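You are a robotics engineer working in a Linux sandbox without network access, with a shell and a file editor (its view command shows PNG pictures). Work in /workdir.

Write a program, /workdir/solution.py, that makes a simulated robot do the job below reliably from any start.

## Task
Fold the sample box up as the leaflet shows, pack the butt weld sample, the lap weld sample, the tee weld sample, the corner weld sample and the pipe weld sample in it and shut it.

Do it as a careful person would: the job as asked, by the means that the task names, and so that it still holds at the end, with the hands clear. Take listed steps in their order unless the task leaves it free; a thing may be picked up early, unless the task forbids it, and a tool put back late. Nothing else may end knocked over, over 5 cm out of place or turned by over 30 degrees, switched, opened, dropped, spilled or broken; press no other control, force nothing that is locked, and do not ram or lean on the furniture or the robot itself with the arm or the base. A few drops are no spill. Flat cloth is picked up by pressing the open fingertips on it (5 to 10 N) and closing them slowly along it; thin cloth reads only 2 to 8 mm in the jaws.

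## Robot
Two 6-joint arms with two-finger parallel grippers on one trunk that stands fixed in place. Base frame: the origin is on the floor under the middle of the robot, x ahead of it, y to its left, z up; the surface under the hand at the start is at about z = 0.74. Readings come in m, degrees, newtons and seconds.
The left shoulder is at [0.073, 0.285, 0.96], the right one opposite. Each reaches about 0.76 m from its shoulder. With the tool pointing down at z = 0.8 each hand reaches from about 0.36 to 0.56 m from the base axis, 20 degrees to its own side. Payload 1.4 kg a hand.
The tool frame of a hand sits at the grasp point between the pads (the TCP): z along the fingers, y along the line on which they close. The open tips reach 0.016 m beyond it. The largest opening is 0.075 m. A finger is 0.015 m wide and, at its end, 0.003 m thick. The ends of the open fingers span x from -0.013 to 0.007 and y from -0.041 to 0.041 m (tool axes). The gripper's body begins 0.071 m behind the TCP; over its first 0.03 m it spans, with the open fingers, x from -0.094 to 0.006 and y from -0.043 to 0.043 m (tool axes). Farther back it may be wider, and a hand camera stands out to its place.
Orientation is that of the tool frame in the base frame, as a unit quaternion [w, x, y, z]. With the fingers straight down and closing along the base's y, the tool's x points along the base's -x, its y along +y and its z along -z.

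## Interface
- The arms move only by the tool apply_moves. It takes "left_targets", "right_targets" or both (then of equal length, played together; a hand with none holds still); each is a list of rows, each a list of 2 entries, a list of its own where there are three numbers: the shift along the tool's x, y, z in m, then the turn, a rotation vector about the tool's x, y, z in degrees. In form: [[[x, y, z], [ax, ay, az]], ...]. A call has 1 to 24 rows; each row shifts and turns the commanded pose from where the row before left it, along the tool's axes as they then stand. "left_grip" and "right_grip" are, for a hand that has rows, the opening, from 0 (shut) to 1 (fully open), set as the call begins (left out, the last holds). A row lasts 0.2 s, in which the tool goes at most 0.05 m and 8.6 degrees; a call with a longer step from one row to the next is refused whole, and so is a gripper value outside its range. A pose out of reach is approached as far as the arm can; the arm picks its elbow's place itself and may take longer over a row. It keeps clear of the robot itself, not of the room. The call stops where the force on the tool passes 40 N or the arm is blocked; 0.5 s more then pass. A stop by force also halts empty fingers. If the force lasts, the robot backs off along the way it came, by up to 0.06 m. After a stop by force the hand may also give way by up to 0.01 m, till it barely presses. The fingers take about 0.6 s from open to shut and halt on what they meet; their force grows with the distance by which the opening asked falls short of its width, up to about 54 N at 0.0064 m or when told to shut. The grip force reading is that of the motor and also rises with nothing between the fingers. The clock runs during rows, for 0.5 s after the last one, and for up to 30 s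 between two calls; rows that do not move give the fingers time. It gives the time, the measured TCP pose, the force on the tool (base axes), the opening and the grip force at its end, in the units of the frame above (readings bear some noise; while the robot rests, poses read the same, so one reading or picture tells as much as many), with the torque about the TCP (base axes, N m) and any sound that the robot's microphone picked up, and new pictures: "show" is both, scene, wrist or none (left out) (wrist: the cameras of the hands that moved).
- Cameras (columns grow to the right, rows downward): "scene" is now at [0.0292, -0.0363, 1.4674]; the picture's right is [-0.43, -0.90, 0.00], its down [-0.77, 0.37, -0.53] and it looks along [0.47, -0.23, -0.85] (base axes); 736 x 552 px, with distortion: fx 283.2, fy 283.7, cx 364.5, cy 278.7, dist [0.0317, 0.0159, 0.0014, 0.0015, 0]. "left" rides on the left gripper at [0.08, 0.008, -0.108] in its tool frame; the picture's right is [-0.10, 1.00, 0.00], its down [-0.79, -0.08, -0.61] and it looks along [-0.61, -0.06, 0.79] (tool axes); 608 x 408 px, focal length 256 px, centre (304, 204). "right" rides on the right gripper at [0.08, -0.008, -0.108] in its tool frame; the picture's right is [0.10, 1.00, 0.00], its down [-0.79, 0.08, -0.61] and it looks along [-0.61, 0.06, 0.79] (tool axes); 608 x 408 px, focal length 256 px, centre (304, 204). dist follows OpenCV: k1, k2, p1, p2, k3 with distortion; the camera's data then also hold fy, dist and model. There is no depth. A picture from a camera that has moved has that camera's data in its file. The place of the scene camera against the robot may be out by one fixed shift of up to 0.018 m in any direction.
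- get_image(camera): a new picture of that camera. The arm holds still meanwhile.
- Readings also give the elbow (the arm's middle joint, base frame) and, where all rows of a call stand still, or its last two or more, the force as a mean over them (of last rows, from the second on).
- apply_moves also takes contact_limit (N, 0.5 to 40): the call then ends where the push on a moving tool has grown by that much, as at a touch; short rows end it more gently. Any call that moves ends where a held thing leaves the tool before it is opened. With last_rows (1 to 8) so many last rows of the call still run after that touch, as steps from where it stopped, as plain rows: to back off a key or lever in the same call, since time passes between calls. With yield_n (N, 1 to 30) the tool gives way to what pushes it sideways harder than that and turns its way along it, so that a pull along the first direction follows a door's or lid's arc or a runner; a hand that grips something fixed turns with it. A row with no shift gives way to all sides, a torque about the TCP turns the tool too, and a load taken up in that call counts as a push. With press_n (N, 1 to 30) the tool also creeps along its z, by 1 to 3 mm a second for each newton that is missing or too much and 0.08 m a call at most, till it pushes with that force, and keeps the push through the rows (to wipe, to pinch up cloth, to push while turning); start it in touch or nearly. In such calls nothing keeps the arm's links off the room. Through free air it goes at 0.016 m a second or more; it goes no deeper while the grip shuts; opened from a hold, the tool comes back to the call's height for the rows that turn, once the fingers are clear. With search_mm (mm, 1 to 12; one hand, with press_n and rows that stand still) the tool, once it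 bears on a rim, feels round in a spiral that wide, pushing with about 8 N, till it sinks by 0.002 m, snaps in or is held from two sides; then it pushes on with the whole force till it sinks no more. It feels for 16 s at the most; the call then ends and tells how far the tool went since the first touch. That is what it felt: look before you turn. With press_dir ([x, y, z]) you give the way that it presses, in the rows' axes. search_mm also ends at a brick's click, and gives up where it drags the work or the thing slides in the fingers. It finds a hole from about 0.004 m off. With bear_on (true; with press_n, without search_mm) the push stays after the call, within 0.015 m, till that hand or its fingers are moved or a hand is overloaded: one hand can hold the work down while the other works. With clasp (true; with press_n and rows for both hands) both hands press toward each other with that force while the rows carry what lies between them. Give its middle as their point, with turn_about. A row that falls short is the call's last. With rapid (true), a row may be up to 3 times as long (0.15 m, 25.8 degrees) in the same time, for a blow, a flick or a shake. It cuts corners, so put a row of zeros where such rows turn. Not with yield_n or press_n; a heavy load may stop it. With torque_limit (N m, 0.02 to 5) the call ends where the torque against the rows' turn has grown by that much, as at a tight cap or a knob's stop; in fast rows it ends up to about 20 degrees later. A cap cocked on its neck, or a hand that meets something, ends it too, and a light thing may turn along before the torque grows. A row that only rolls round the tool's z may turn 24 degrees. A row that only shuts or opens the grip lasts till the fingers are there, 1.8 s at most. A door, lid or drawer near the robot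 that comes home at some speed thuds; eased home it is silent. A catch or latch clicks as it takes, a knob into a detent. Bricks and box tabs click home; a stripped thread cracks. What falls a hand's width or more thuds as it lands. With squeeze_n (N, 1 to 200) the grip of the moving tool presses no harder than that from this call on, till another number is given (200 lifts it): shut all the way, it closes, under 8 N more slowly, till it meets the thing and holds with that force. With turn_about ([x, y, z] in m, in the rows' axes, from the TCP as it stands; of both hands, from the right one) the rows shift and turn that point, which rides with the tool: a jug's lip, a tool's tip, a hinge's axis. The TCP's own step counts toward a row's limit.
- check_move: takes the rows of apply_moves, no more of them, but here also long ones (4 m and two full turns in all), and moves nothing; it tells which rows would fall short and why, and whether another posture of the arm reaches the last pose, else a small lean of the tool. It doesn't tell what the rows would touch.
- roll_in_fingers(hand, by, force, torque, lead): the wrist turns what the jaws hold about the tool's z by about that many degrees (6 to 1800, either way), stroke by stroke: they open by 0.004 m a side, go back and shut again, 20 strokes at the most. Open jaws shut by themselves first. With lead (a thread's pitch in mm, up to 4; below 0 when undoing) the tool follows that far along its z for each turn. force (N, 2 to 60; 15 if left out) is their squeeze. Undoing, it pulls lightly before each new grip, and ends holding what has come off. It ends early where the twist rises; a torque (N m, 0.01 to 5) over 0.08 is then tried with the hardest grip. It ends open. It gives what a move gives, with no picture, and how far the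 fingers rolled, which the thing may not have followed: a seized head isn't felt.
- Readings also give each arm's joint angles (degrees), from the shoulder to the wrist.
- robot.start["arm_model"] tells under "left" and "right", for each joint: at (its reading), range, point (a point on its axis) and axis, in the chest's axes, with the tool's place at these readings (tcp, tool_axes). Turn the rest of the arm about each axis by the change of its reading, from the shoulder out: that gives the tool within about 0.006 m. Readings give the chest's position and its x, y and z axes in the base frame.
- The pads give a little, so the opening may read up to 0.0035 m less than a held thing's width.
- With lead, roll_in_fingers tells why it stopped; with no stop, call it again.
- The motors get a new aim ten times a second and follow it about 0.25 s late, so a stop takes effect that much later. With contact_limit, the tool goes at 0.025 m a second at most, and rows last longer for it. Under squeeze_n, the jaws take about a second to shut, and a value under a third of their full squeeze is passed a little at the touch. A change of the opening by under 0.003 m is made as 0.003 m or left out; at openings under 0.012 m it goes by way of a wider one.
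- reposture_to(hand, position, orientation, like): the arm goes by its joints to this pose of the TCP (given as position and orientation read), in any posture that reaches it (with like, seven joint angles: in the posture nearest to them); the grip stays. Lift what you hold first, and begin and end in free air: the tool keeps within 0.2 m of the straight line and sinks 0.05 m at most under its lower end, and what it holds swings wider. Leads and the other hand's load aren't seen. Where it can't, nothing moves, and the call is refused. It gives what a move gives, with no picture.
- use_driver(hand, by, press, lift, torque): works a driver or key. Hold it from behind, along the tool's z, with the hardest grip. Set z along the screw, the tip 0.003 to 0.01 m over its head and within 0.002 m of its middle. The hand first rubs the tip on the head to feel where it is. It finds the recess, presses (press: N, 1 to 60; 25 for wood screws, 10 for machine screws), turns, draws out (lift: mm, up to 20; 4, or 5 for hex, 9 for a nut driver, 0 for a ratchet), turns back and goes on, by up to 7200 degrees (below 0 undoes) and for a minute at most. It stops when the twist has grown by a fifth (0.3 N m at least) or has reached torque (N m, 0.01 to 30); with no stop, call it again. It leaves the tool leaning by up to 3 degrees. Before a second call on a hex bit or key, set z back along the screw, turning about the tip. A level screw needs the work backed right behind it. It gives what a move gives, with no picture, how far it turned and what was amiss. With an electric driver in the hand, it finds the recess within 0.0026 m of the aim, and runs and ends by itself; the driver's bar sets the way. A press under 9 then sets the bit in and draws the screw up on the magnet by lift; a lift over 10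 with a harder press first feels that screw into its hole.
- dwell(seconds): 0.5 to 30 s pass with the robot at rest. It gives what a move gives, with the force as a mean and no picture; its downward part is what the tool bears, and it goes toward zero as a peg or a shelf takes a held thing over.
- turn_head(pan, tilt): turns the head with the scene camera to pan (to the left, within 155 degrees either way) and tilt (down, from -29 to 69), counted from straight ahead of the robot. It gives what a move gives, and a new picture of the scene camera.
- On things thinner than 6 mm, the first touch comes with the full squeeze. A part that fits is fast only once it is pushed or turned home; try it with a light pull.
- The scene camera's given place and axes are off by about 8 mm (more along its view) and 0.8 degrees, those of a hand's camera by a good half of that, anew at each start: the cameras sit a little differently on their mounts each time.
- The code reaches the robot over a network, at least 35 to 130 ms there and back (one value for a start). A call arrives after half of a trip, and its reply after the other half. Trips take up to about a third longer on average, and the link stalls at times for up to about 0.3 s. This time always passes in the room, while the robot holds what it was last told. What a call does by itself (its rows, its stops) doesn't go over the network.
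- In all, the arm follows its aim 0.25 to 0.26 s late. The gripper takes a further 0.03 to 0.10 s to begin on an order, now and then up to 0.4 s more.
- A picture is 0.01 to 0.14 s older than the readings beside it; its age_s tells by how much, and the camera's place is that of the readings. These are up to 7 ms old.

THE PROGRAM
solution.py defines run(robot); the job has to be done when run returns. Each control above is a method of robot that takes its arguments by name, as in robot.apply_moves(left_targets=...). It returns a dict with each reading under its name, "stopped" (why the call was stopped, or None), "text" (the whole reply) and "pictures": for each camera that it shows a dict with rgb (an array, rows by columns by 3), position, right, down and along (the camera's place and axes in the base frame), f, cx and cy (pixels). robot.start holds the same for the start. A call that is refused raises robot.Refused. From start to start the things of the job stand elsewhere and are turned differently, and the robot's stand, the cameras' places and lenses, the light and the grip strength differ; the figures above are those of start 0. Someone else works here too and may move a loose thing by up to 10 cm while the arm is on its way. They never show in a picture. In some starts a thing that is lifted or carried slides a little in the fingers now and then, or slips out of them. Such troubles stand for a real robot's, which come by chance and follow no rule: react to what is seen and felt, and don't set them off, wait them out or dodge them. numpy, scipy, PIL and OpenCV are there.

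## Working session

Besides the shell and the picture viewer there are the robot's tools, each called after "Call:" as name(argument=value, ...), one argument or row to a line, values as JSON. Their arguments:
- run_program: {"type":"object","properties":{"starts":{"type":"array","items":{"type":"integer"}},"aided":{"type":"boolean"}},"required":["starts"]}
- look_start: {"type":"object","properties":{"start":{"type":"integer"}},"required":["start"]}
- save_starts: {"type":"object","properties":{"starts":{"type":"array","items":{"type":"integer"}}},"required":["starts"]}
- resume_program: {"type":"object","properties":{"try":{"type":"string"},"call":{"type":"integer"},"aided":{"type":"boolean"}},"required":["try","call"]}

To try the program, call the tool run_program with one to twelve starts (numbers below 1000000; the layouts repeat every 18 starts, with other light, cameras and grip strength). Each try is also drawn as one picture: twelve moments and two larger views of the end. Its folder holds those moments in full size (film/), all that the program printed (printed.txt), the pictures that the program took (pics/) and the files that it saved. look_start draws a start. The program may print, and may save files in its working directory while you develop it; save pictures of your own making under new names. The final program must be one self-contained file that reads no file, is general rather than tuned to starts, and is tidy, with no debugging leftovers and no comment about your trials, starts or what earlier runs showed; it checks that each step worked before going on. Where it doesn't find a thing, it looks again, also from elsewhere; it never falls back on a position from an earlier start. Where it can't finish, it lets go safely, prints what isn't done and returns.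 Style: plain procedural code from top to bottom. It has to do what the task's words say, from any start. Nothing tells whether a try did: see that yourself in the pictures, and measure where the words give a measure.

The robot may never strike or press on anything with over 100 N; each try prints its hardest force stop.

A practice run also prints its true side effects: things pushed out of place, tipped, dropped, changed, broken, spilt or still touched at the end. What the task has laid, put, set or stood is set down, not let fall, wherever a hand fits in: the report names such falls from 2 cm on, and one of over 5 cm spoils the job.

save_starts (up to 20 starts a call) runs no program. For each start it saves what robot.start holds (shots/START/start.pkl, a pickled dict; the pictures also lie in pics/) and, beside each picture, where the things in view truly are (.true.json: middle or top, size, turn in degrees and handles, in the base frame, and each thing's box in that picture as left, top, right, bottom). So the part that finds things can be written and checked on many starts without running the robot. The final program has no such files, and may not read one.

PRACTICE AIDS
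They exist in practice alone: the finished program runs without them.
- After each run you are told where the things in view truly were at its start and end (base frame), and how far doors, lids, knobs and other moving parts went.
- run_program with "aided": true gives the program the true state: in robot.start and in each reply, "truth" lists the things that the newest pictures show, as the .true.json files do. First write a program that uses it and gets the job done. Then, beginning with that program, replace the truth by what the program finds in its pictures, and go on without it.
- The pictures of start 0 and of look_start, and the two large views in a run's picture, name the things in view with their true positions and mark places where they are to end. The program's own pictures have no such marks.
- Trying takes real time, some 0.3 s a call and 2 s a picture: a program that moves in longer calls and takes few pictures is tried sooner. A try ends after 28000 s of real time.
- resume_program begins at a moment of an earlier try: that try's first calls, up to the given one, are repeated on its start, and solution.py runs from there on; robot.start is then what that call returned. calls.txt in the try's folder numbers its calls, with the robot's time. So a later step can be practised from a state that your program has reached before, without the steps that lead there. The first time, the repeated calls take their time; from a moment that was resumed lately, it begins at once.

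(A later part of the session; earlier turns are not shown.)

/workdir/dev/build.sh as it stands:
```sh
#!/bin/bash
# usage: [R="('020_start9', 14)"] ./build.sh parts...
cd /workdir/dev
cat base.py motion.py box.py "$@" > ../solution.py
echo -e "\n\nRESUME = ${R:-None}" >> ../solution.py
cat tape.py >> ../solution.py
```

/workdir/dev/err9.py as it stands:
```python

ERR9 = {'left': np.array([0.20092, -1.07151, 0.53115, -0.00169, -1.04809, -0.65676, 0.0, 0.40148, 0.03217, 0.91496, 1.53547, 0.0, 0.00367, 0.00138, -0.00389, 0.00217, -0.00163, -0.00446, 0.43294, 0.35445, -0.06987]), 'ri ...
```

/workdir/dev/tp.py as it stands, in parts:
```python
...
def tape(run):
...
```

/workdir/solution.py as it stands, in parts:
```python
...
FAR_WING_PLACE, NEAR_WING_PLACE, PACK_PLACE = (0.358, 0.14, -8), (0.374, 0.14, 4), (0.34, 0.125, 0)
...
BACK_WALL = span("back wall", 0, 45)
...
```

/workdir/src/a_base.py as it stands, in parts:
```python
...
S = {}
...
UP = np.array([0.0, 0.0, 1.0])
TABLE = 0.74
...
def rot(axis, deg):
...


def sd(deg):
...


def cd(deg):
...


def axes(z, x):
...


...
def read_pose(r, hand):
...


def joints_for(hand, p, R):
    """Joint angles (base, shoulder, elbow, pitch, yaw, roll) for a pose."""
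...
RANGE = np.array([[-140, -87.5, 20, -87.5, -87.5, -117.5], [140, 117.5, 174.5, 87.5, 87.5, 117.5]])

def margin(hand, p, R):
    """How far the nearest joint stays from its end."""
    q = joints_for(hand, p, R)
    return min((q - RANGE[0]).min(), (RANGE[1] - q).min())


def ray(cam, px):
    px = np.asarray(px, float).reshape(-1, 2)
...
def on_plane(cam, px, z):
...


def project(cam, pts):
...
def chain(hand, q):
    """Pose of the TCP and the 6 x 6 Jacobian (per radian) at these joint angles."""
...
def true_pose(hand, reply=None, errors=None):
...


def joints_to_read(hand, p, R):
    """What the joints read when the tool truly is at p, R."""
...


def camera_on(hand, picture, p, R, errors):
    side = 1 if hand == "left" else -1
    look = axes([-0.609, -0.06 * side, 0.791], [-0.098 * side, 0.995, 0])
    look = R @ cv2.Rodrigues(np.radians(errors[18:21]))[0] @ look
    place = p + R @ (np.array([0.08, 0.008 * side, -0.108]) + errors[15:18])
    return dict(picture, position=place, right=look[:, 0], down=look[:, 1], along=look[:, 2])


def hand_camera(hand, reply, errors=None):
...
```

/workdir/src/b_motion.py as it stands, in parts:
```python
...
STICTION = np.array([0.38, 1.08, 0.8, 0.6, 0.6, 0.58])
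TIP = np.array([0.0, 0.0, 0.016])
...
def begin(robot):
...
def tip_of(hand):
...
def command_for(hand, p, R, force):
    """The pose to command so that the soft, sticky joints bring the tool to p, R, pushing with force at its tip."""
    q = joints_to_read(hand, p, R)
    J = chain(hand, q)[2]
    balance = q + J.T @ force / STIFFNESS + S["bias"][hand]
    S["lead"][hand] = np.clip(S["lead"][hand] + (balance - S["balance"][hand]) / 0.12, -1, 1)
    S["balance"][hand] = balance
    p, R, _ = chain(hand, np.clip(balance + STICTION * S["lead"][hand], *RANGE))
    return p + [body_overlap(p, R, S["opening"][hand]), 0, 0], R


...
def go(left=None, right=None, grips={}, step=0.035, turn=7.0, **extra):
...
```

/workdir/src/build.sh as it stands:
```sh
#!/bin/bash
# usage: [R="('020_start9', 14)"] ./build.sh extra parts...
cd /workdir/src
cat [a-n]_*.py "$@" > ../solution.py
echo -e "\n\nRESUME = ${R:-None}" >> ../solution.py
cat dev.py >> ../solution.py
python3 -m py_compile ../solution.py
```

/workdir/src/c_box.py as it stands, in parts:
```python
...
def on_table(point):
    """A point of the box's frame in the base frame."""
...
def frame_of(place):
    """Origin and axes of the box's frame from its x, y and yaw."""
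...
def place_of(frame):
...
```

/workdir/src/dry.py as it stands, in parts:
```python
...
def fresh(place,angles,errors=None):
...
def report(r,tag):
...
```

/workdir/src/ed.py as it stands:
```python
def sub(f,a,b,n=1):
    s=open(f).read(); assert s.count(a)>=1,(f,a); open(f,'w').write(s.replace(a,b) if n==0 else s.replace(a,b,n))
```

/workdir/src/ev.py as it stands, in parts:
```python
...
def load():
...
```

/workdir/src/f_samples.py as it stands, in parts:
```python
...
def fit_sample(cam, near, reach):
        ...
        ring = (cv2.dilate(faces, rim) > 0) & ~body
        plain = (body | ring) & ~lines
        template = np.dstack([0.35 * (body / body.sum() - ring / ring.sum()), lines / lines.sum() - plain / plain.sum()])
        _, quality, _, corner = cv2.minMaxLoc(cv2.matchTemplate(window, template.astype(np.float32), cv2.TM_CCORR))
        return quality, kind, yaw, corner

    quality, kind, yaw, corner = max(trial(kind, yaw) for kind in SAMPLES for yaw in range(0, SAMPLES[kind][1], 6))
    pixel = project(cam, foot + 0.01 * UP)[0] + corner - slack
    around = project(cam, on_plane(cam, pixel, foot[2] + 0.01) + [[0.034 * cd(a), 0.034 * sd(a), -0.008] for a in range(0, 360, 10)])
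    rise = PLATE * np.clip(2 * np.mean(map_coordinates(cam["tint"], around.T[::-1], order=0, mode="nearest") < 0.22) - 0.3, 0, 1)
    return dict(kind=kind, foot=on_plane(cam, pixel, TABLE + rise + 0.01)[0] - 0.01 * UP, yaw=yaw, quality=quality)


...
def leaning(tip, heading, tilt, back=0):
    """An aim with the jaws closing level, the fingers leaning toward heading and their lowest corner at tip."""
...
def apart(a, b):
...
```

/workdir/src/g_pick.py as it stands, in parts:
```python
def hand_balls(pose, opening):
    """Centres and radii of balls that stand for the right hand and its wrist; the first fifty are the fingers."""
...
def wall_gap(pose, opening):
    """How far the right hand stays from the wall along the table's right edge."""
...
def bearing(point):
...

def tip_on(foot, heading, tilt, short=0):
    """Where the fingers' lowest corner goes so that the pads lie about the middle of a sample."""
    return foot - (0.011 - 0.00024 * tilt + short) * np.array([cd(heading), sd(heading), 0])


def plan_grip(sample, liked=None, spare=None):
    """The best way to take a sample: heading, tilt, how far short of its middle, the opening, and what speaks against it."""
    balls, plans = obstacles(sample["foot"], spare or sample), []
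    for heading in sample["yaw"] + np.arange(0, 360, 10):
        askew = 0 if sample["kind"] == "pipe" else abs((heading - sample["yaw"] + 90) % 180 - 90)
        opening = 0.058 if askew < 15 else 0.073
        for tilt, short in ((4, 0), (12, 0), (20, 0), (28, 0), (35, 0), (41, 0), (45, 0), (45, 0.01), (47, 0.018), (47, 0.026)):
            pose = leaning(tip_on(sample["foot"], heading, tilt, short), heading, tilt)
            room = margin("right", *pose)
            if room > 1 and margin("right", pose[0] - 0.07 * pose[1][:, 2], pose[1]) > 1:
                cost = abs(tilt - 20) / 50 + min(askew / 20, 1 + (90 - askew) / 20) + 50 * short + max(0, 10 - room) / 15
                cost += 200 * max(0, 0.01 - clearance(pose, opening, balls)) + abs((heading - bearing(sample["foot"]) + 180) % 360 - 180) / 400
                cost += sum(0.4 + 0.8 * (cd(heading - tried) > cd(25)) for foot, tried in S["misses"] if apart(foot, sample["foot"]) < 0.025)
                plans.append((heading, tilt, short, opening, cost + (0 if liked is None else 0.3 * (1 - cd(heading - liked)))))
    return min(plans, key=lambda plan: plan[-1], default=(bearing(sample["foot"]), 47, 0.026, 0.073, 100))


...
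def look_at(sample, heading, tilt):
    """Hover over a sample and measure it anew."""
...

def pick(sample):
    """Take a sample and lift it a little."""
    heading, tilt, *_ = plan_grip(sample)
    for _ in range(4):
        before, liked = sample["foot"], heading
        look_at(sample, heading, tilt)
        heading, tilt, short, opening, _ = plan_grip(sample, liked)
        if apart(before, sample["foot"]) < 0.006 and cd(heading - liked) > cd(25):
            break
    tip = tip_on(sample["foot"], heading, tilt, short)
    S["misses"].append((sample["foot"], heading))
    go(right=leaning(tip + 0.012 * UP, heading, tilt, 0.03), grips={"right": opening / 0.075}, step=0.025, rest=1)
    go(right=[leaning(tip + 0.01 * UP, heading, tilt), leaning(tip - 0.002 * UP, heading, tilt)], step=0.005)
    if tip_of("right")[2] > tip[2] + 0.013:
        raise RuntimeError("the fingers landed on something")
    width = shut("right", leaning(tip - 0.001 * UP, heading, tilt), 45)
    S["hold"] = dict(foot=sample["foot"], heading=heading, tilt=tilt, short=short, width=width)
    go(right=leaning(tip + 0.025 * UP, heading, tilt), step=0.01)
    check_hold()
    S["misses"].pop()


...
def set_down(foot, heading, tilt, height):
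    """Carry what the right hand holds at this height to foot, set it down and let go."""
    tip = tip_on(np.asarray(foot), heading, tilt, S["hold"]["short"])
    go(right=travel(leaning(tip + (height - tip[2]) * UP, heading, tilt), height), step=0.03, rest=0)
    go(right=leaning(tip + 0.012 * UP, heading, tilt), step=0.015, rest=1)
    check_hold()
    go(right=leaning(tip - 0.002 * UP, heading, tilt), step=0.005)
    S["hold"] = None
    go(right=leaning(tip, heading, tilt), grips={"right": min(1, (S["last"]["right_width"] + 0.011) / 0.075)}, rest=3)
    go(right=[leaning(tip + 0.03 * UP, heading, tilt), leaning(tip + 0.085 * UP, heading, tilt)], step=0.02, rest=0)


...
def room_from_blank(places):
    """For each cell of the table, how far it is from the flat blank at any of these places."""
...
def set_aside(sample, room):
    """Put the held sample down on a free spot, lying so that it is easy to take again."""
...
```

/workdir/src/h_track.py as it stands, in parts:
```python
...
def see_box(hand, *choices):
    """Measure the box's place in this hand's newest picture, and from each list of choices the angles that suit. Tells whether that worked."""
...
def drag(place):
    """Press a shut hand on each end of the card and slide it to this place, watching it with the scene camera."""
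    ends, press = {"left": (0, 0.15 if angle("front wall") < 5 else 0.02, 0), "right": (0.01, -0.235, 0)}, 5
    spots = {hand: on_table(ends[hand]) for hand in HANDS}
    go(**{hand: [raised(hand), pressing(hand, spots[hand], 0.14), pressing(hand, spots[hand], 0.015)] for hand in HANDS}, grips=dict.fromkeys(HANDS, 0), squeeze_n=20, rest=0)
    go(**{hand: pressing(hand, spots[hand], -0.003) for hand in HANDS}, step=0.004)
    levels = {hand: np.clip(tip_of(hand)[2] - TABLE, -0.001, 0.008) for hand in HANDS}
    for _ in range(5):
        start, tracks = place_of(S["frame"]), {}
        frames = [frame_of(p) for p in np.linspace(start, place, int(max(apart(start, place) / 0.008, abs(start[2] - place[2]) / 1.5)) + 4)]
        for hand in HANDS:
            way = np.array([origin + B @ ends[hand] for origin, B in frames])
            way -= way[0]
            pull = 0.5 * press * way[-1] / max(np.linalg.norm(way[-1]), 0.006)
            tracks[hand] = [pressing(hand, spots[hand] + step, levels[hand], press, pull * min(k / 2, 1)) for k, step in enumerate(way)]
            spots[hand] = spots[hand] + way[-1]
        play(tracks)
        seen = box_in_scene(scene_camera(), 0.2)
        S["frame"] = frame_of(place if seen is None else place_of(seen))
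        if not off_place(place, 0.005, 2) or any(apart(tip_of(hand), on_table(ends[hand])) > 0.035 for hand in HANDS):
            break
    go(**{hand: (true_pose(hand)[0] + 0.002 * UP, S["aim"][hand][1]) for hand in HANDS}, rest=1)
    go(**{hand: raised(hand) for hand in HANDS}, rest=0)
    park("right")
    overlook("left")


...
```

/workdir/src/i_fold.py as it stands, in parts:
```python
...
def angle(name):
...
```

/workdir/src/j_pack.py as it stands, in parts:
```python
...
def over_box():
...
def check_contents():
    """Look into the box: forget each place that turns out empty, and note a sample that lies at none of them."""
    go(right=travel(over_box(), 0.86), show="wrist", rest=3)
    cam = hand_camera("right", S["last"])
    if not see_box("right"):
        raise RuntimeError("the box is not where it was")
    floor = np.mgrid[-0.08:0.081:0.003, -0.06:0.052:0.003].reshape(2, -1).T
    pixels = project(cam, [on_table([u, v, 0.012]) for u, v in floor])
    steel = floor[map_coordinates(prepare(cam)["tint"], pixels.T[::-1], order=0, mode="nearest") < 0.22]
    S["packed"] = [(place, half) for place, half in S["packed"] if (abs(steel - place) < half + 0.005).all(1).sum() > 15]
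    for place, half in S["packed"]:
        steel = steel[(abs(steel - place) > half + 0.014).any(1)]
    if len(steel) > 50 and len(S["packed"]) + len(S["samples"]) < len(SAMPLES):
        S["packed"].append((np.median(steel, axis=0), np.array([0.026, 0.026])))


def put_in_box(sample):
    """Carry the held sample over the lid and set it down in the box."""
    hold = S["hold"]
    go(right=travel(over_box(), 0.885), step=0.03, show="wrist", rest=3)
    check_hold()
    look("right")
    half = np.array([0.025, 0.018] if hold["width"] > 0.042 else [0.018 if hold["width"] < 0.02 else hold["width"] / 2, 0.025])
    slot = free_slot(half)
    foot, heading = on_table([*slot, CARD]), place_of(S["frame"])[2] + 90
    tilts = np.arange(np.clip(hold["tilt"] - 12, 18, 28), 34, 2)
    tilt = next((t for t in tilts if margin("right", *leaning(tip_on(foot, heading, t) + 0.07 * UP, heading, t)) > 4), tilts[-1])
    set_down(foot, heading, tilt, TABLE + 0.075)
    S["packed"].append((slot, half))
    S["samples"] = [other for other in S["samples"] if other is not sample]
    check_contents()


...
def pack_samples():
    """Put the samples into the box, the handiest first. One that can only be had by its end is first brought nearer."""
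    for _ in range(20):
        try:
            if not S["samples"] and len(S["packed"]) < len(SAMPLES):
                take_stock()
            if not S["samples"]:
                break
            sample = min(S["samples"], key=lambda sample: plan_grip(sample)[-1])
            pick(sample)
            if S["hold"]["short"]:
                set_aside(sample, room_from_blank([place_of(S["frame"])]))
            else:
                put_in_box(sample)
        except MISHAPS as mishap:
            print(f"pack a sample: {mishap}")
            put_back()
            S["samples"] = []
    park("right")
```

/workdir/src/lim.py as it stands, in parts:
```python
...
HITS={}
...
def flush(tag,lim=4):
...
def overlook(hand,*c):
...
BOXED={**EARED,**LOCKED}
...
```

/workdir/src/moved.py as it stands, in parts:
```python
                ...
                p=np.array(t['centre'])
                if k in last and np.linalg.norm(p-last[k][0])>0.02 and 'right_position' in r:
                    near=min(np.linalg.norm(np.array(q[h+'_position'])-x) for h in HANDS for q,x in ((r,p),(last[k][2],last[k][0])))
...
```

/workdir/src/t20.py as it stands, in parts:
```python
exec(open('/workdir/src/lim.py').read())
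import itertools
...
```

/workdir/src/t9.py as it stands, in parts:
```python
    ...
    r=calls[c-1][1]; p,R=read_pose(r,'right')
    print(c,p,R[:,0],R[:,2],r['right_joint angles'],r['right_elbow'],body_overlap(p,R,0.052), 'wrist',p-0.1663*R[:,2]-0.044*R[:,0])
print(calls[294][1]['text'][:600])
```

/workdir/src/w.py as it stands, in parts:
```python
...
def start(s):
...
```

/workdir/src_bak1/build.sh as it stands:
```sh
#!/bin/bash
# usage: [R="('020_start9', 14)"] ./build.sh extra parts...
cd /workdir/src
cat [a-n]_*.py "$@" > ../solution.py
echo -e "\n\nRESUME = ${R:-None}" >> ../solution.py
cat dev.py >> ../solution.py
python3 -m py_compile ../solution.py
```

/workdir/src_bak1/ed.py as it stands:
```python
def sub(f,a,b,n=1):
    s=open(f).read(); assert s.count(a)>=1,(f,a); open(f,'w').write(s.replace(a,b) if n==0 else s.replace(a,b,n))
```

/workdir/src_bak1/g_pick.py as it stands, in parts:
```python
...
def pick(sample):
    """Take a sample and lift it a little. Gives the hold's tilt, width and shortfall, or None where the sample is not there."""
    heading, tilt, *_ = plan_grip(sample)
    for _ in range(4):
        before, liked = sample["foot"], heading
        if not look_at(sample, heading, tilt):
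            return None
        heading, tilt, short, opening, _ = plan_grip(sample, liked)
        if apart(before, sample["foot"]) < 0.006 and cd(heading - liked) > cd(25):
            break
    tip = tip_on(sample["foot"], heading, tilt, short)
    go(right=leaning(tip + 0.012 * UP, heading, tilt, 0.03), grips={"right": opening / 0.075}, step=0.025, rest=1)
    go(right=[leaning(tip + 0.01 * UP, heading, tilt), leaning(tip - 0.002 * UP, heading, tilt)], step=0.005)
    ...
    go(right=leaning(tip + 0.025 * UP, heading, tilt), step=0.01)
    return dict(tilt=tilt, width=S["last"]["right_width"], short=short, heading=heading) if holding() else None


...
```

```bash
cd /workdir/src; cat > t24.py <<'EOF'
exec(open('/workdir/src/w.py').read())
run=sys.argv[1]; S.update(pickle.load(open(f'/workdir/runs/{run}/cal.pkl','rb')))
st,calls=tape(run)
for i in range(int(sys.argv[2]),int(sys.argv[3])+1):
    r=calls[i-1][1]
    if not isinstance(r,dict) or 'right_width' not in r: continue
    p,R=true_pose('right',r); T=[t for t in r.get('truth',[]) if sys.argv[4] in t['name']]
    print(i,list(r.get('pictures') or ''),np.round(1000*(p+R@TIP)),'head %.0f tilt %.0f'%(np.degrees(np.arctan2(-R[1,0],-R[0,0])),np.degrees(np.arccos(-R[2,2]))),'w%.1f'%(1000*r['right_width']),'F',np.round(r['right_wrist_force']),[(np.round(1000*np.array(t['centre'])),t.get('tilt')) for t in T])
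EOF
python3 t24.py 061_start4 360 368 pipe; python3 t24.py 061_start4 405 414 pipe;  python3 t24.py 061_start4 429 436 pipe; cd ../dev; python3 tp.py 061_start4 361r 362r 407r 454r
```

```text
360 [] [ 548. -470.  810.] head -30 tilt 46 w75.0 F [1. 1. 1.] [(array([ 600., -490.,  757.]), 21)]
361 ['right'] [ 548. -470.  810.] head -30 tilt 46 w75.0 F [-0. -0.  0.] [(array([ 600., -490.,  757.]), 21)]
362 [] [ 544. -471.  779.] head -28 tilt 46 w58.0 F [0. 1. 0.] [(array([ 600., -490.,  757.]), 21)]
363 [] [ 565. -481.  748.] head -28 tilt 47 w58.0 F [-3.  1.  0.] [(array([ 600., -490.,  757.]), 21)]
364 [] [ 569. -487.  754.] head -28 tilt 48 w9.9 F [-0.  0.  0.] [(array([ 602., -501.,  757.]), 19)]
365 [] [ 569. -488.  754.] head -28 tilt 48 w0.0 F [-0.  0.  1.] [(array([ 602., -501.,  757.]), 19)]
366 [] [ 563. -485.  771.] head -28 tilt 46 w0.0 F [-0.  0. -2.] [(array([ 602., -501.,  757.]), 19)]
367 [] [ 563. -485.  771.] head -28 tilt 46 w0.0 F [-1.  1. -1.] [(array([ 602., -501.,  757.]), 19)]
368 [] [ 564. -485.  771.] head -28 tilt 46 w0.0 F [-1.  0. -0.] [(array([ 602., -501.,  757.]), 19)]
405 ['right'] [ 572. -448.  826.] head -92 tilt 41 w75.0 F [-3.  1.  1.] [(array([ 602., -501.,  757.]), 19)]
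406 ['right'] [ 586. -458.  815.] head -83 tilt 44 w75.0 F [ 3. -1. -1.] [(array([ 602., -501.,  757.]), 19)]
407 ['right'] [ 583. -451.  827.] head -86 tilt 41 w75.0 F [-4.  0. -0.] [(array([ 602., -501.,  757.]), 19)]
408 [] [ 578. -474.  777.] head -71 tilt 46 w58.0 F [ 3.  0. -0.] [(array([ 602., -501.,  757.]), 19)]
409 [] [ 589. -497.  754.] head -72 tilt 47 w58.0 F [1. 1. 2.] [(array([ 602., -501.,  757.]), 19)]
410 [] [ 589. -497.  755.] head -72 tilt 47 w14.4 F [ 1.  0. -0.] [(array([ 608., -515.,  752.]), 0)]
411 [] [ 589. -497.  755.] head -72 tilt 47 w0.0 F [ 1. -0.  0.] [(array([ 609., -516.,  752.]), 0)]
412 [] [ 586. -496.  772.] head -71 tilt 46 w0.0 F [ 0.  0. -1.] [(array([ 609., -516.,  752.]), 0)]
413 [] [ 586. -496.  772.] head -71 tilt 47 w0.0 F [ 0. -0. -0.] [(array([ 609., -516.,  752.]), 0)]
414 [] [ 586. -496.  772.] head -71 tilt 47 w0.0 F [-0.  0.  0.] [(array([ 609., -516.,  752.]), 0)]
429 ['right'] [ 589. -458.  808.] head -89 tilt 50 w75.0 F [ 3. -0. -0.] [(array([ 609., -516.,  752.]), 0)]
430 ['right'] [ 591. -456.  821.] head -80 tilt 45 w75.0 F [ 2.  0. -0.] [(array([ 609., -516.,  752.]), 0)]
431 [] [ 589. -486.  785.] head -80 tilt 45 w58.0 F [-0.  0.  0.] [(array([ 609., -516.,  752.]), 0)]
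432 [] [ 596. -506.  752.] head -80 tilt 45 w58.0 F [0. 1. 1.] [(array([ 609., -516.,  752.]), 0)]
433 [] [ 593. -505.  749.] head -79 tilt 45 w9.9 F [-0.  0.  1.] [(array([ 613., -532.,  752.]), 5)]
434 [] [ 593. -505.  749.] head -80 tilt 45 w0.0 F [-0. -0. -0.] [(array([ 613., -532.,  752.]), 5)]
435 [] [ 591. -504.  767.] head -79 tilt 44 w0.0 F [-0.  0. -1.] [(array([ 613., -532.,  752.]), 5)]
436 [] [ 591. -504.  767.] head -79 tilt 44 w0.0 F [-0. -0. -1.] [(array([ 613., -532.,  752.]), 5)]
```

View /workdir/v/a.png

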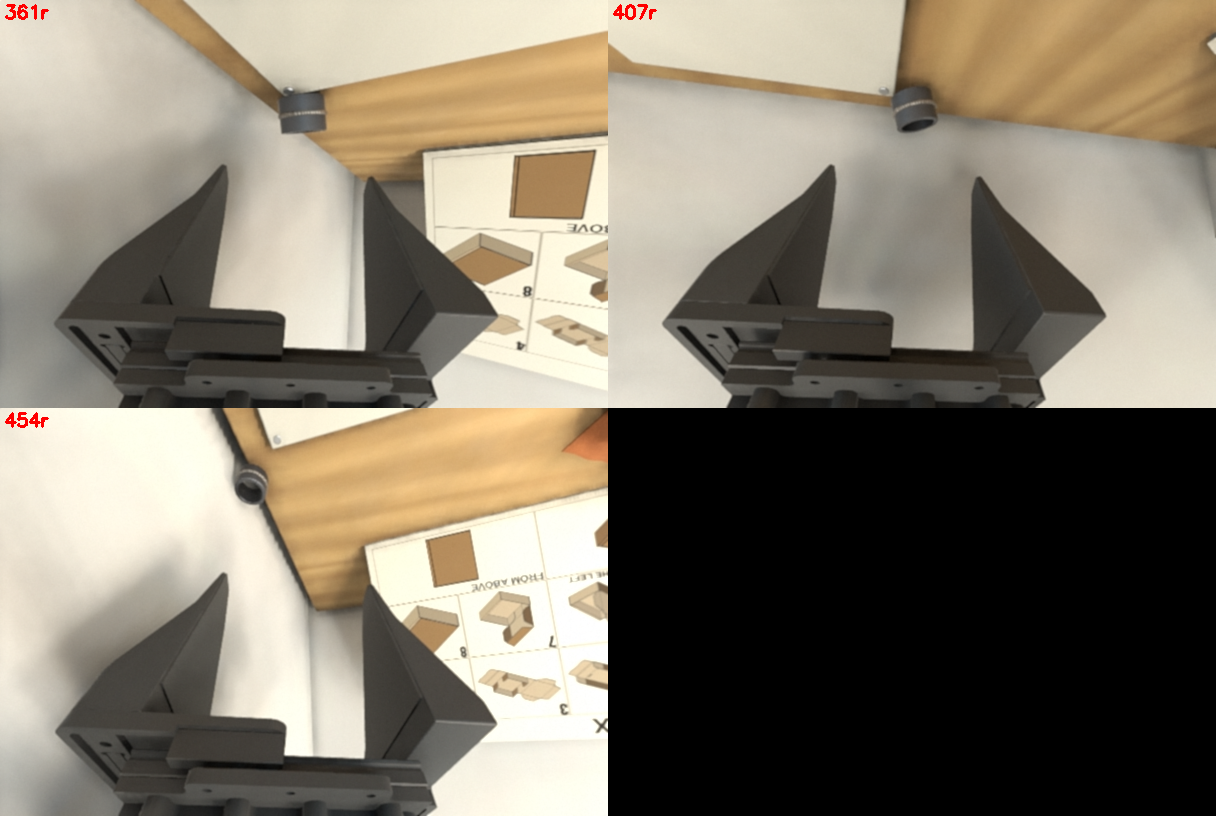

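```bash
cd /workdir/src; cat > /tmp/e4.py <<'EOF'
import sys; sys.path.insert(0,'/workdir/src')
from ed import sub
sub('f_samples.py','''    around = project(cam, on_plane(cam, pixel, foot[2] + 0.01) + [[0.034 * cd(a), 0.034 * sd(a), -0.008] for a in range(0, 360, 10)])
''','''    around = on_plane(cam, pixel, foot[2] + 0.01) + [[0.03 * cd(a), 0.03 * sd(a), -0.008] for a in range(0, 360, 10)]
    around = project(cam, around[around[:, 1] >= min(S["table_edge"] + 0.012, around[:, 1].max())])
''')
sub('g_pick.py','''        opening = 0.058 if askew < 15 else 0.073
        for tilt, short in ((4, 0), (12, 0), (20, 0), (28, 0), (35, 0), (41, 0), (45, 0), (45, 0.01), (47, 0.018), (47, 0.026)):
            pose = leaning(tip_on(sample["foot"], heading, tilt, short), heading, tilt)
            room = margin("right", *pose)
            if room > 1 and margin("right", pose[0] - 0.07 * pose[1][:, 2], pose[1]) > 1:
                cost = abs(tilt - 20) / 50 + min(askew / 20, 1 + (90 - askew) / 20) + 50 * short + max(0, 10 - room) / 15
''','''        for tilt, short in ((4, 0), (12, 0), (20, 0), (28, 0), (35, 0), (41, 0), (45, 0), (45, 0.01), (47, 0.018), (47, 0.026)):
            pose = leaning(tip_on(sample["foot"], heading, tilt, short), heading, tilt)
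            room = margin("right", *pose)
            if room > 1 and margin("right", pose[0] - 0.07 * pose[1][:, 2], pose[1]) > 1:
                opening = 0.073 if askew >= 15 else 0.058 if wall_gap(pose, 0.058) > 0.008 else 0.05
                cost = abs(tilt - 20) / 50 + min(askew / 20, 1 + (90 - askew) / 20) + max(0, 10 - room) / 15
                cost += (short > 0) * 2 + short * (500 if sample["kind"] == "pipe" else 100)
''')
EOF
python3 /tmp/e4.py; cat > t25.py <<'EOF'
exec(open('/workdir/src/w.py').read())
best={9: '057_start9', 16: '055_start16', 0: '061_start0', 1: '061_start1', 10: '059_start10', 12: '058_start12', 13: '058_start13', 14: '061_start14', 17: '058_start17', 2: '061_start2', 4: '061_start4', 6: '061_start6', 7: '061_start7', 8: '061_start8', 3: '061_start3', 11: '061_start11', 15: '061_start15', 5: '061_start5'}
import re
class R0: start=start(9)
for s in range(18):
    begin(R0); run=best[s]
    txt=''.join(open(f).read() for f in glob.glob(f'/workdir/runs/{run}/*.txt'))
    m=re.search(r'edge (-[\d.]+)',txt); S['table_edge']=float(m.group(1)) if m else -0.43
    st,calls=tape(run); T={}
    for n,r in [('s',st)]+calls[:40]:
        if isinstance(r,dict):
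            for t in r.get('truth',[]):
                if 'weld sample' in t['name']: T.setdefault(t['name'].split()[0],t)
    S['samples']=[dict(kind=k,foot=np.array([*t['centre'][:2],max(0.74,t['centre'][2]-t['size'][2]/2)]),yaw=t.get('yaw') or 0) for k,t in T.items()]
    S['frame']=frame_of(PACK_PLACE); S['angles']={'back wall':20,'far side':88,'near side':88,'far wing':86,'near wing':86,'flap':58,'front wall':89}
    o=f"{s} edge {S['table_edge']} n={len(T)}"
    while S['samples']:
        P=[plan_grip(x) for x in S['samples']]; k=int(np.argmin([p[-1] for p in P])); x,p=S['samples'][k],P[k]
        if p[-1]>0.6 and x['foot'][1]<-0.2:
            pose=leaning(tip_on(x['foot'],*p[:3]),*p[:2])
            o+=f"\n    {x['kind']}({x['foot'][0]:.3f},{x['foot'][1]:.3f},{1000*x['foot'][2]-740:.0f},y{x['yaw']%180:.0f}) h{(p[0]+180)%360-180:.0f} t{p[1]} short{p[2]} op{p[3]} cost{p[4]:.1f} wall{1000*wall_gap(pose,p[3]):.0f} m{margin('right',*pose):.0f}"
        S['samples'].pop(k)
    print(o)
S['table_edge']=-0.534
for f in ((0.602,-0.501),(0.609,-0.516),(0.613,-0.532)):
    x=dict(kind='pipe',foot=np.array([*f,0.74]),yaw=0); p=plan_grip(x); pose=leaning(tip_on(x['foot'],*p[:3]),*p[:2]); print(f,np.round(p,3),1000*wall_gap(pose,p[3]))
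EOF
python3 t25.py
```

```text
0 edge -0.675 n=5
    butt(0.723,-0.484,0,y138) h-22 t45 short0.01 op0.073 cost4.7 wall144 m8
1 edge -0.432 n=5
    corner(0.270,-0.306,0,y3) h-87 t20 short0 op0.073 cost1.2 wall72 m25
2 edge -0.573 n=5
    corner(0.440,-0.549,7,y47) h-93 t45 short0 op0.073 cost2.6 wall10 m46
    tee(0.752,-0.475,0,y72) h-18 t47 short0.026 op0.073 cost7.1 wall56 m3
3 edge -0.435 n=5
    tee(0.637,-0.296,0,y101) h11 t20 short0 op0.073 cost1.1 wall86 m9
    lap(0.397,-0.377,8,y46) h-44 t45 short0 op0.073 cost1.6 wall14 m28
4 edge -0.531 n=5
5 edge -0.432 n=5
    butt(0.638,-0.233,0,y99) h9 t28 short0 op0.073 cost1.2 wall145 m36
6 edge -0.426 n=5
    lap(0.408,-0.362,10,y59) h-111 t28 short0 op0.058 cost1.1 wall12 m7
7 edge -0.429 n=5
8 edge -0.525 n=5
9 edge -0.43 n=5
10 edge -0.576 n=5
    butt(0.618,-0.307,0,y85) h-5 t20 short0 op0.073 cost1.0 wall214 m29
11 edge -0.426 n=5
    corner(0.647,-0.231,0,y99) h9 t28 short0 op0.073 cost1.2 wall141 m30
12 edge -0.432 n=5
    pipe(0.495,-0.408,6,y102) h-88 t45 short0 op0.058 cost0.7 wall11 m33
    corner(0.342,-0.204,2,y115) h105 t35 short0 op0.058 cost1.0 wall90 m17
13 edge -0.477 n=5
14 edge -0.429 n=5
    tee(0.674,-0.291,0,y92) h2 t35 short0 op0.073 cost1.3 wall86 m34
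15 edge -0.483 n=5
16 edge -0.429 n=5
    lap(0.273,-0.221,2,y156) h66 t20 short0 op0.073 cost1.1 wall86 m22
    tee(0.563,-0.362,10,y67) h-93 t20 short0 op0.073 cost1.2 wall13 m25
17 edge -0.426 n=5
    tee(0.732,-0.305,0,y22) h12 t45 short0 op0.058 cost1.0 wall70 m13
    butt(0.454,-0.405,8,y49) h-91 t45 short0 op0.073 cost2.9 wall9 m28
(0.602, -0.501) [280.     45.      0.      0.058   0.649] 14.4582744837911
(0.609, -0.516) [280.     45.      0.      0.05    2.616] 0.1528671944588285
(0.613, -0.532) [280.     45.      0.      0.05    5.813] -15.847132805541186
```

```bash
cd /workdir/src; cat > /tmp/e5.py <<'EOF'
import sys; sys.path.insert(0,'/workdir/src')
from ed import sub
sub('g_pick.py','''def tip_on(foot, heading, tilt, short=0):''','''def tip_on(foot, heading, tilt):''')
sub('g_pick.py','(0.011 - 0.00024 * tilt + short)','(0.011 - 0.00024 * tilt)')
sub('g_pick.py','heading, tilt, how far short of its middle, the opening, and what speaks against it.','heading, tilt, opening, and what speaks against it.')
sub('g_pick.py','''        for tilt, short in ((4, 0), (12, 0), (20, 0), (28, 0), (35, 0), (41, 0), (45, 0), (45, 0.01), (47, 0.018), (47, 0.026)):
            pose = leaning(tip_on(sample["foot"], heading, tilt, short), heading, tilt)
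''','''        for tilt in (4, 12, 20, 28, 35, 41, 45):
            pose = leaning(tip_on(sample["foot"], heading, tilt), heading, tilt)
''')
sub('g_pick.py','''                cost += (short > 0) * 2 + short * (500 if sample["kind"] == "pipe" else 100)
''','')
sub('g_pick.py','plans.append((heading, tilt, short, opening,','plans.append((heading, tilt, opening,')
sub('g_pick.py','''47, 0.026, 0.073, 100))''','''45, 0.073, np.inf))''')
sub('g_pick.py','''def pick(sample):''','''def draw_near(sample):
    """Press the shut fingertips on a sample that lies too far off for a grip, with the hand on its side, and slide it nearer."""
    def reaching(back, height, press=0):
        return sample["foot"] + (0.008 - back) * ahead + height * UP - R @ TIP, R, np.r_[-press * UP, np.cross(R @ TIP, -press * UP)]

    ahead = rot(UP, bearing(sample["foot"]) - 4)[:, 0]
    R = axes(ahead * sd(56) - UP * cd(56), np.cross(UP, ahead))
    go(right=[reaching(0.08, 0.11), reaching(0, 0.045)], grips={"right": 0}, squeeze_n=30, rest=1)
    go(right=reaching(0, 0.009), step=0.004)
    height = tip_of("right")[2] - sample["foot"][2]
    go(right=[reaching(0, height, 5), reaching(0.08, height, 5)], step=0.008)
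    go(right=[reaching(0.08, height), reaching(0.1, 0.11)], step=0.015, rest=0)
    sample["foot"] = sample["foot"] - 0.07 * ahead


def pick(sample):''')
sub('g_pick.py','''    for _ in range(4):
        before, liked = sample["foot"], heading
        look_at(sample, heading, tilt)
        heading, tilt, short, opening, _ = plan_grip(sample, liked)
        if apart(before, sample["foot"]) < 0.006 and cd(heading - liked) > cd(25):
            break
    tip = tip_on(sample["foot"], heading, tilt, short)
''','''    for _ in range(5):
        before, liked = sample["foot"], heading
        look_at(sample, heading, tilt)
        heading, tilt, opening, cost = plan_grip(sample, liked)
        if cost == np.inf:
            draw_near(sample)
        elif apart(before, sample["foot"]) < 0.006 and cd(heading - liked) > cd(25):
            break
    tip = tip_on(sample["foot"], heading, tilt)
''')
sub('g_pick.py','tilt=tilt, short=short, width','tilt=tilt, width')
sub('g_pick.py',', heading, tilt, S["hold"]["short"])',', heading, tilt)')
sub('j_pack.py','''            if S["hold"]["short"]:
                set_aside(sample, room_from_blank([place_of(S["frame"])]))
            else:
                put_in_box(sample)
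''','''            put_in_box(sample)
''')
sub('j_pack.py',' One that can only be had by its end is first brought nearer.','')
sub('j_pack.py','''    cam = hand_camera("right", S["last"])
    if not see_box("right"):
        raise RuntimeError("the box is not where it was")
''','''    if not see_box("right"):
        overlook("right", BACK_WALL)
        go(right=over_box(), show="wrist", rest=3)
    cam = hand_camera("right", S["last"])
''')
EOF
python3 /tmp/e5.py; grep -n short [a-n]_*.py; cat > t21.py <<'EOF'
exec(open('/workdir/src/lim.py').read())
for f in ((0.752,-0.475),(0.762,-0.475),(0.723,-0.484),(0.74,-0.305)):
    r=fresh(PACK_PLACE,BOXED); s=dict(foot=np.array([*f,0.74]),kind='tee',yaw=72); S['samples']=[s]
    go(right=leaning(s['foot']+0.02*UP,bearing(s['foot']),50,0.09)); r.log=[]; HITS.clear()
    draw_near(s); report(r,'draw'); flush('',20); print(plan_grip(s))
R=axes([sd(56),0,-cd(56)],[0,1,0]); c,rad=hand_balls((np.array([0.76,-0.26,0.754])-R@TIP,R),0); print(((c[:,2]-rad)[50:].min()-TABLE),(c[:,1]-rad).min()+0.26)
EOF
python3 t21.py; python3 log.py 061_start11 285 305; python3 t24.py 061_start11 292 300 xx;  python3 log.py 061_start4 30 45
```

```text
draw: arms 616 body 135,178 joints 19,27 shift 0
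 
(np.int64(342), 41, 0.073, np.float64(1.4306061504246652))
draw: arms 618 body 135,169 joints 19,19 shift 0
 draw_near:108r j3 20 sh0; draw_near:110r j3 19 sh0
(np.int64(342), 41, 0.073, np.float64(1.431075441112697))
draw: arms 612 body 135,192 joints 19,27 shift 0
 
(np.int64(342), 35, 0.073, np.float64(1.3073544759887439))
draw: arms 524 body 135,207 joints 19,27 shift 0
 
(np.int64(342), 35, 0.073, np.float64(1.345093017360506))
0.028238629163170548 -0.09600000000000003
[r ok 236/0.50] #285 t=710 box=(342,124,-1.3) err=(-3,3,0.7) backW=17
  pick #290 butt(490,-175,3,y12,q0.99)~9 {'heading': 12.0, 'tilt': 20.0, 'short': 0.0, 'width': 0.0276}
[r ok 169/0.63] #291 t=727 box=(340,127,-1.4) err=(-5,6,0.6)
  down #296 [0.393 0.149 0.743] 89 20
!! 297 stopped in row 10 (right hand): the arm was blocked []
pack a sample: stopped in row 10 (right hand): the arm was blocked
292 [] [365. 110. 758.] head 87 tilt 13 w27.6 F [ 1.  1. -1.] []
293 [] [390. 143. 755.] head 88 tilt 20 w27.6 F [-0. -1.  0.] []
294 [] [393. 146. 755.] head 88 tilt 20 w27.6 F [-2. -2.  5.] []
295 [] [393. 147. 746.] head 88 tilt 20 w38.6 F [-1. -1.  1.] []
296 [] [369. 115. 779.] head 87 tilt 14 w38.6 F [ 0.  0. -1.] []
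297 ['right'] [338.  69. 876.] head 91 tilt 24 w38.6 F [-1. -2. -1.] []
298 [] [337.  69. 875.] head 91 tilt 24 w38.6 F [-0. -1. -1.] []
299 [] [339.  71. 878.] head 91 tilt 24 w38.6 F [-0. -0. -1.] []
300 [] [339.  71. 878.] head 91 tilt 24 w38.6 F [-0. -0. -0.] []
[cal] #30 t=105 box=(268,84,-14.7) err=(-10,0,0.1)
  samples edge -0.531 lap(603,-313,0,y36,q0.95)~13 butt(434,-242,0,y102,q0.92)~12 corner(328,-350,0,y138,q0.80)~13 tee(276,-425,0,y12,q0.79)~13 corner(594,-491,5,y150,q0.62)~pip7
!! 37 None ["right hand OOR: row 17 (row 17: the arm would meet the robot's body; short by 0.018 m and 0.0 degrees)"]
fold the far side: a pose was out of reach
```

```bash
cd /workdir/src; python3 - <<'EOF'
exec(open('/workdir/src/w.py').read())
run='061_start11'; S.update(pickle.load(open(f'/workdir/runs/{run}/cal.pkl','rb')))
st,calls=tape(run)
print(S['errors']['right'])
for i in range(291,298):
    r=calls[i-1][1]; print(i,r['time_s'],r['right_joint angles'],np.round(joints_for('right',*read_pose(r,'right')),1),r['right_position'],r['text'][:150].replace('\n','|'))
for h in (0.743,0.755,0.79,0.815,0.828,0.86):
    print(h,joints_to_read('right',*leaning(np.r_[tip_on(np.array([0.393,0.149,0]),89,20)[:2],h],89,20)))
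EOF
sed -n 292,293p ../runs/061_start11/calls.txt | cut -c1-600
```

```text
[-0.0536 -1.6805  1.9508 -3.1683  2.6402  2.4447  0.      0.5939 -0.0063  0.5495  1.3498  0.     -0.0081 -0.0027 -0.0013 -0.0031  0.0016 -0.0023 -0.011  -0.0715 -0.0666]
291 727.0 [53.1, 34.9, 0.0, 81.1, 46.0, 85.6, -38.5] [ 53.   34.9  81.1  46.    4.5 -38.5] [0.3478, 0.0585, 0.8823] time_s: 727.0|left_position: [0.2742, 0.362, 0.9499]|left_orientation: [0.009, 0.0, 1.0, -0.004]|left_wrist_force: [-1.9, -0.3, -0.7]|left_mean force:
292 729.4 [51.6, 78.5, 0.0, 24.0, 74.6, 81.0, -38.1] [ 51.6  78.1  24.6  74.2   9.  -38. ] [0.3767, 0.0982, 0.7749] time_s: 729.4|left_position: [0.2743, 0.3621, 0.95]|left_orientation: [0.01, 0.0, 1.0, -0.004]|left_wrist_force: [-0.8, -0.5, -0.5]|left_torque: [0.0,
293 731.4 [51.5, 74.6, 0.0, 32.7, 59.1, 80.7, -37.7] [ 51.6  74.5  32.8  59.    9.3 -37.7] [0.4015, 0.1306, 0.7708] time_s: 731.4|left_position: [0.2745, 0.3621, 0.9501]|left_orientation: [0.01, -0.001, 1.0, -0.003]|left_wrist_force: [-0.5, -0.2, -0.8]|left_torque: 
294 733.0 [51.5, 74.8, 0.0, 32.3, 58.4, 80.6, -37.6] [ 51.5  74.7  32.5  58.2   9.5 -37.6] [0.404, 0.1336, 0.7707] time_s: 733.0|left_position: [0.2745, 0.3622, 0.9501]|left_orientation: [0.01, -0.001, 1.0, -0.003]|left_wrist_force: [-0.4, -0.2, -0.8]|left_mean for
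295 734.4 [51.5, 76.9, 0.0, 29.9, 59.1, 80.5, -37.6] [ 51.5  77.   29.8  59.2   9.5 -37.6] [0.4044, 0.1341, 0.7624] time_s: 734.4|left_position: [0.2746, 0.3622, 0.9502]|left_orientation: [0.01, -0.001, 1.0, -0.003]|left_wrist_force: [0.3, -0.5, -0.2]|left_mean forc
296 736.0 [51.4, 77.8, 0.0, 20.4, 76.9, 80.5, -37.8] [ 51.4  78.2  19.6  77.3   9.5 -37.7] [0.3807, 0.1031, 0.7956] time_s: 736.0|left_position: [0.2747, 0.3623, 0.9502]|left_orientation: [0.01, -0.001, 1.0, -0.003]|left_wrist_force: [-0.6, -0.4, -1.0]|left_torque: 
297 739.0 [52.9, 32.5, 0.0, 83.6, 43.5, 85.6, -37.9] [ 52.9  32.5  83.7  43.5   4.5 -37.9] [0.3488, 0.058, 0.8895] time_s: 739.0|left_position: [0.2753, 0.3621, 0.9502]|left_orientation: [0.011, 0.0, 1.0, -0.004]|left_wrist_force: [0.0, -0.6, -0.8]|left_mean force:
0.743 [ 51.611   76.8156  30.5489  58.4767   9.4397 -38.1818]
0.755 [ 51.611   76.2846  28.8882  60.6684   9.4397 -38.1818]
0.79 [ 51.611   77.7548  17.9558  70.1305   9.4397 -38.1818]
0.815 [ 51.611   78.0641  11.8103  75.9837   9.4397 -38.1818]
0.828 [ 51.611   76.6888  11.8102  77.3712   9.4397 -38.1818]
0.86 [ 51.611   73.3817  11.8101  80.7124   9.4397 -38.1818]
292 729.4 s apply_moves
293 731.4 s apply_moves
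```

```bash
cd /workdir/src; cat > /tmp/e6.py <<'EOF'
import sys; sys.path.insert(0,'/workdir/src')
from ed import sub
sub('a_base.py','''def margin(hand, p, R):
    """How far the nearest joint stays from its end."""
    q = joints_for(hand, p, R)
    return min((q - RANGE[0]).min(), (RANGE[1] - q).min())


''','')
sub('a_base.py','''def camera_on(''','''def margin(hand, p, R):
    """How far the nearest joint stays from its end."""
    q = joints_to_read(hand, p, R)
    return min((q - RANGE[0]).min(), (RANGE[1] - q).min())


def camera_on(''')
sub('b_motion.py','''    p, R, _ = chain(hand, np.clip(balance + STICTION * S["lead"][hand], *RANGE))
''','''    q = balance + STICTION * S["lead"][hand]
    q += max(0, RANGE[0, 2] - q[2]) * np.array([0, -0.5, 1, -0.5, 0, 0])  # too far off: fall short, but not lower
    p, R, _ = chain(hand, np.clip(q, *RANGE))
''')
sub('j_pack.py','tip_on(foot, heading, t) + 0.07 * UP, heading, t)) > 4)','tip_on(foot, heading, t) + 0.07 * UP, heading, t)) > 6)')
sub('h_track.py','''    ends, press = {"left": (0, 0.15 if angle("front wall") < 5 else 0.02, 0), "right": (0.01, -0.235, 0)}, 5
''','''    outward, press = np.clip(0.265 - on_table([0, -0.235, 0])[0], 0.01, 0.06), 5
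    ends = {"left": (0, 0.15 if angle("front wall") < 5 else 0.02, 0), "right": (outward, -0.235, 0)}
''')
EOF
python3 /tmp/e6.py; grep -n "margin(" [a-n]_*.py | cut -c1-170; python3 log.py 061_start4 37 135 | cut -c1-120; time python3 t25.py | grep -c cost;  python3 t25.py | grep inf; sed -n 1,58p e_calibrate.py
```

```text
a_base.py:143:def margin(hand, p, R):
g_pick.py:64:            room = margin("right", *pose)
g_pick.py:65:            if room > 1 and margin("right", pose[0] - 0.07 * pose[1][:, 2], pose[1]) > 1:
g_pick.py:87:        if margin("right", *pose) > 3:
j_pack.py:133:    tilt = next((t for t in tilts if margin("right", *leaning(tip_on(foot, heading, t) + 0.07 * UP, heading, t)) > 6), tilts[-1])
!! 37 None ["right hand OOR: row 17 (row 17: the arm would meet the robot's body; short by 0.018 m and 0.0 degrees)"]
fold the far side: a pose was out of reach
[l ok 261/0.77] #48 t=156 box=(268,85,-15.1) err=(-10,1,-0.1)
[l ok 334/0.87] #60 t=182 box=(308,140,-0.9) err=(-10,-0,0.1)
  dragged to [0.303 0.14  0.   ]
[l ok 311/0.79] #61 t=185 box=(308,140,-0.4) err=(-10,-0,0.6) Fside=2
[l ok 350/0.86] #68 t=201 box=(312,140,-0.8) err=(-10,0,0.2) Fside=7/4
[l ok 316/0.81] #69 t=203 box=(313,140,-0.9) err=(-9,-0,0.1)
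[l ok 346/0.88] #76 t=219 box=(304,140,-0.7) err=(-10,0,0.3)
[l ok 310/0.80] #77 t=221 box=(304,138,-0.6) err=(-10,-2,0.4)
[l ok 349/0.85] #84 t=236 box=(304,139,-0.7) err=(-10,-0,0.3) Fside=9/6
[l ok 306/0.78] #85 t=239 box=(305,139,-0.7) err=(-9,-0,0.3)
[l ok 347/0.87] #92 t=254 box=(297,138,-0.6) err=(-9,0,0.4) Fside=23
[l ok 318/0.81] #93 t=257 box=(297,137,-0.5) err=(-9,-1,0.5)
[l ok 284/0.77] #100 t=272 box=(284,137,-1.2) err=(-9,0,-0.2) Fside=34
[l ok 267/0.72] #101 t=274 box=(283,135,-1.5) err=(-10,-2,-0.5)
[l ok 249/0.70] #113 t=303 box=(356,146,0.7) err=(-10,-0,-0.3) Fside=81/85 Ffe=0/-8 Fbe=0/-8
[l ok 256/0.83] #114 t=307 box=(358,145,0.4) err=(-8,-1,-0.6) Fside=85 Nside=6/1
[l ok 284/0.81] #121 t=322 box=(361,145,0.0) err=(-9,1,0.0) Nside=17/9
[l ok 264/0.86] #122 t=325 box=(361,144,-0.1) err=(-9,0,-0.1) Nside=16/9
[l ok 267/0.77] #129 t=340 box=(363,145,-0.3) err=(-8,1,-0.3) Nside=32/29
[l ok 250/0.81] #130 t=342 box=(362,145,-0.4) err=(-9,1,-0.4)
0


# Poses from which each hand views the flat blank: the tip (mm from the blank's middle), the fingers' lean and the camera's side.
SURVEY = {
    "left": [((0, 40, 190), (0, 0), (-1, 0)), ((0, 130, 100), (0, 0), (-1, 0)), ((0, 0, 100), (0, 0), (-1, 0)),
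             ((-30, -50, 100), (0, -0.3), (-1, 0)), ((100, 0, 60), (0.1, 0), (0, 1)), ((100, 0, 60), (0.6, 0), (0, 1)),
             ((-60, 0, 60), (0, 0), (0, 1)), ((-70, 0, 60), (-0.5, -0.4), (0, 1)), ((0, 50, 60), (0, -0.6), (0, 1)),
             ((0, 50, 60), (0, -0.6), (-1, 0)), ((50, 100, 60), (0, 0), (-1, -0.6)), ((50, 0, 60), (0.6, 0), (-1, 0))],
    "right": [((0, -130, 190), (0, 0), (-1, 0)), ((0, -250, 100), (0, 0), (-1, 0)), ((0, -150, 100), (0, 0), (-1, 0)),
              ((-20, -50, 100), (0, 0.3), (-1, 0)), ((80, -200, 70), (0, 0), (0, -1)), ((100, -200, 70), (0.6, 0), (0, -1)),
              ((-50, -200, 70), (0, 0), (0, -1)), ((-50, -200, 70), (-0.3, 0.4), (0, -1)), ((0, -100, 70), (0, 0.6), (0, -1)),
              ((0, -60, 70), (0, 0.6), (-1, 0)), ((20, -220, 70), (0, 0), (-1, 0.2)), ((50, -200, 70), (0.6, 0), (-1, 0))]}


def match_blank(cam, first):
    """The marks of the flat blank in a picture whose camera's place is known only roughly, or None."""
    frame = search_table(cam, {}) if first else slide_to_fit(cam, S["frame"], {}, 0.018, 4)
    frame, _, _, match = refine(cam, frame, {}, [0.02, 0.02, 0.015, 4, 4, 4], [], (0.012, 0.008)[:2 * first] + (0.006, 0.004, 0.003, 0.002, 0.0015))
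    strength, mean = agreement(cam, frame, {})
    return match if strength > 50 and mean > 0.4 else None


def fingertip_pixels(hand, replies):
    """The open fingertips in the tool's frame, and where they show in the median of these pictures."""
    light = np.median([np.exp(r["pictures"][hand]["log"]) for r in replies], axis=0).astype(np.float32)
    cam = camera_on(hand, replies[0]["pictures"][hand], np.zeros(3), np.eye(3), ARM_USUAL)
    width = np.mean([r[hand + "_width"] for r in replies])
    tips = np.array([[0.005, side * (width / 2 + 0.0015), 0.016] for side in (-1, 1)])
    pixels = []
    for x, y in project(cam, tips).round().astype(int):
        patch = cv2.resize(light[y - 22:y + 32, x - 22:x + 22], None, fx=4, fy=4, interpolation=cv2.INTER_CUBIC)
        patch = cv2.GaussianBlur(patch, (0, 0), 2)
        labels = cv2.connectedComponents((patch < (np.median(patch[:20]) + np.percentile(patch[-30:], 15)) / 2).astype(np.uint8))[1]
        finger = labels == np.bincount(labels[-1][labels[-1] > 0], minlength=2).argmax()
        top = np.argmax(finger.sum(1) >= 8)
        pixels.append([x - 22.4 + np.nonzero(finger[top + 4:top + 16])[1].mean() / 4, y - 22.5 + top / 4])
    return tips, np.array(pixels)


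def fit_arms(views, tips, guess):
    """Fit the errors of the arms that have views, and the blank's place, which the scene camera put at guess."""
    spread = np.r_[0.01, 0.01, 0.6, np.tile(ARM_SPREAD, len(views))]

    def residuals(x):
        panels, parts = stance(frame_of(guess + x[:3]), {}), []
        for hand, errors in zip(views, ARM_USUAL + x[3:].reshape(-1, 21)):
            parts += [0.2 * softened(hand_camera(hand, r, errors), panels, match) for r, match in views[hand]]
            if hand in tips:
                cam = camera_on(hand, views[hand][0][0]["pictures"][hand], np.zeros(3), np.eye(3), errors)
                parts.append((project(cam, tips[hand][0]) - tips[hand][1]).ravel() / 0.5)
        return np.concatenate(parts)

    x = np.concatenate([place_of(S["frame"]) - guess] + [S["errors"][hand] - ARM_USUAL for hand in views])
    x = solve(residuals, x, spread, 1e-5)[0]
    S["errors"].update(zip(views, ARM_USUAL + x[3:].reshape(-1, 21)))
    S["frame"] = frame_of(guess + x[:3])

Traceback (most recent call last):
  File "/workdir/src/t25.py", line 20, in <module>
    pose=leaning(tip_on(x['foot'],*p[:3]),*p[:2])
                 ~~~~~~^^^^^^^^^^^^^^^^^^
TypeError: tip_on() takes 3 positional arguments but 4 were given

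real	0m2.356s
user	0m2.397s
sys	0m0.071s
Traceback (most recent call last):
  File "/workdir/src/t25.py", line 20, in <module>
    pose=leaning(tip_on(x['foot'],*p[:3]),*p[:2])
                 ~~~~~~^^^^^^^^^^^^^^^^^^
TypeError: tip_on() takes 3 positional arguments but 4 were given
```

```bash
cd /workdir/src; sed -i "s/\*p\[:3\]/*p[:2]/g; s/ short{p\[2\]} op{p\[3\]} cost{p\[4\]:.1f}/ op{p[2]} cost{p[3]:.1f}/; s/pose,p\[3\]/pose,p[2]/g" t25.py; time python3 t25.py | grep "inf\|cost[2-9]"; python3 lim.py all | grep ":"; ./build.sh z_run.py; python3 -m pyflakes ../solution.py 2>/dev/null | head
```

```text
    butt(0.723,-0.484,0,y138) h-16 t45 op0.073 costinf wall140 m-7
    corner(0.440,-0.549,7,y47) h-93 t45 op0.073 cost2.6 wall10 m45
    tee(0.752,-0.475,0,y72) h-14 t45 op0.073 costinf wall46 m-7
    butt(0.454,-0.405,8,y49) h-91 t45 op0.073 cost2.9 wall9 m28
raise front raise_front_wall:187l j4 3 sh0; overlook:17l j4 -1 sh0
real	0m40.760s
user	0m39.265s
sys	0m0.691s
```

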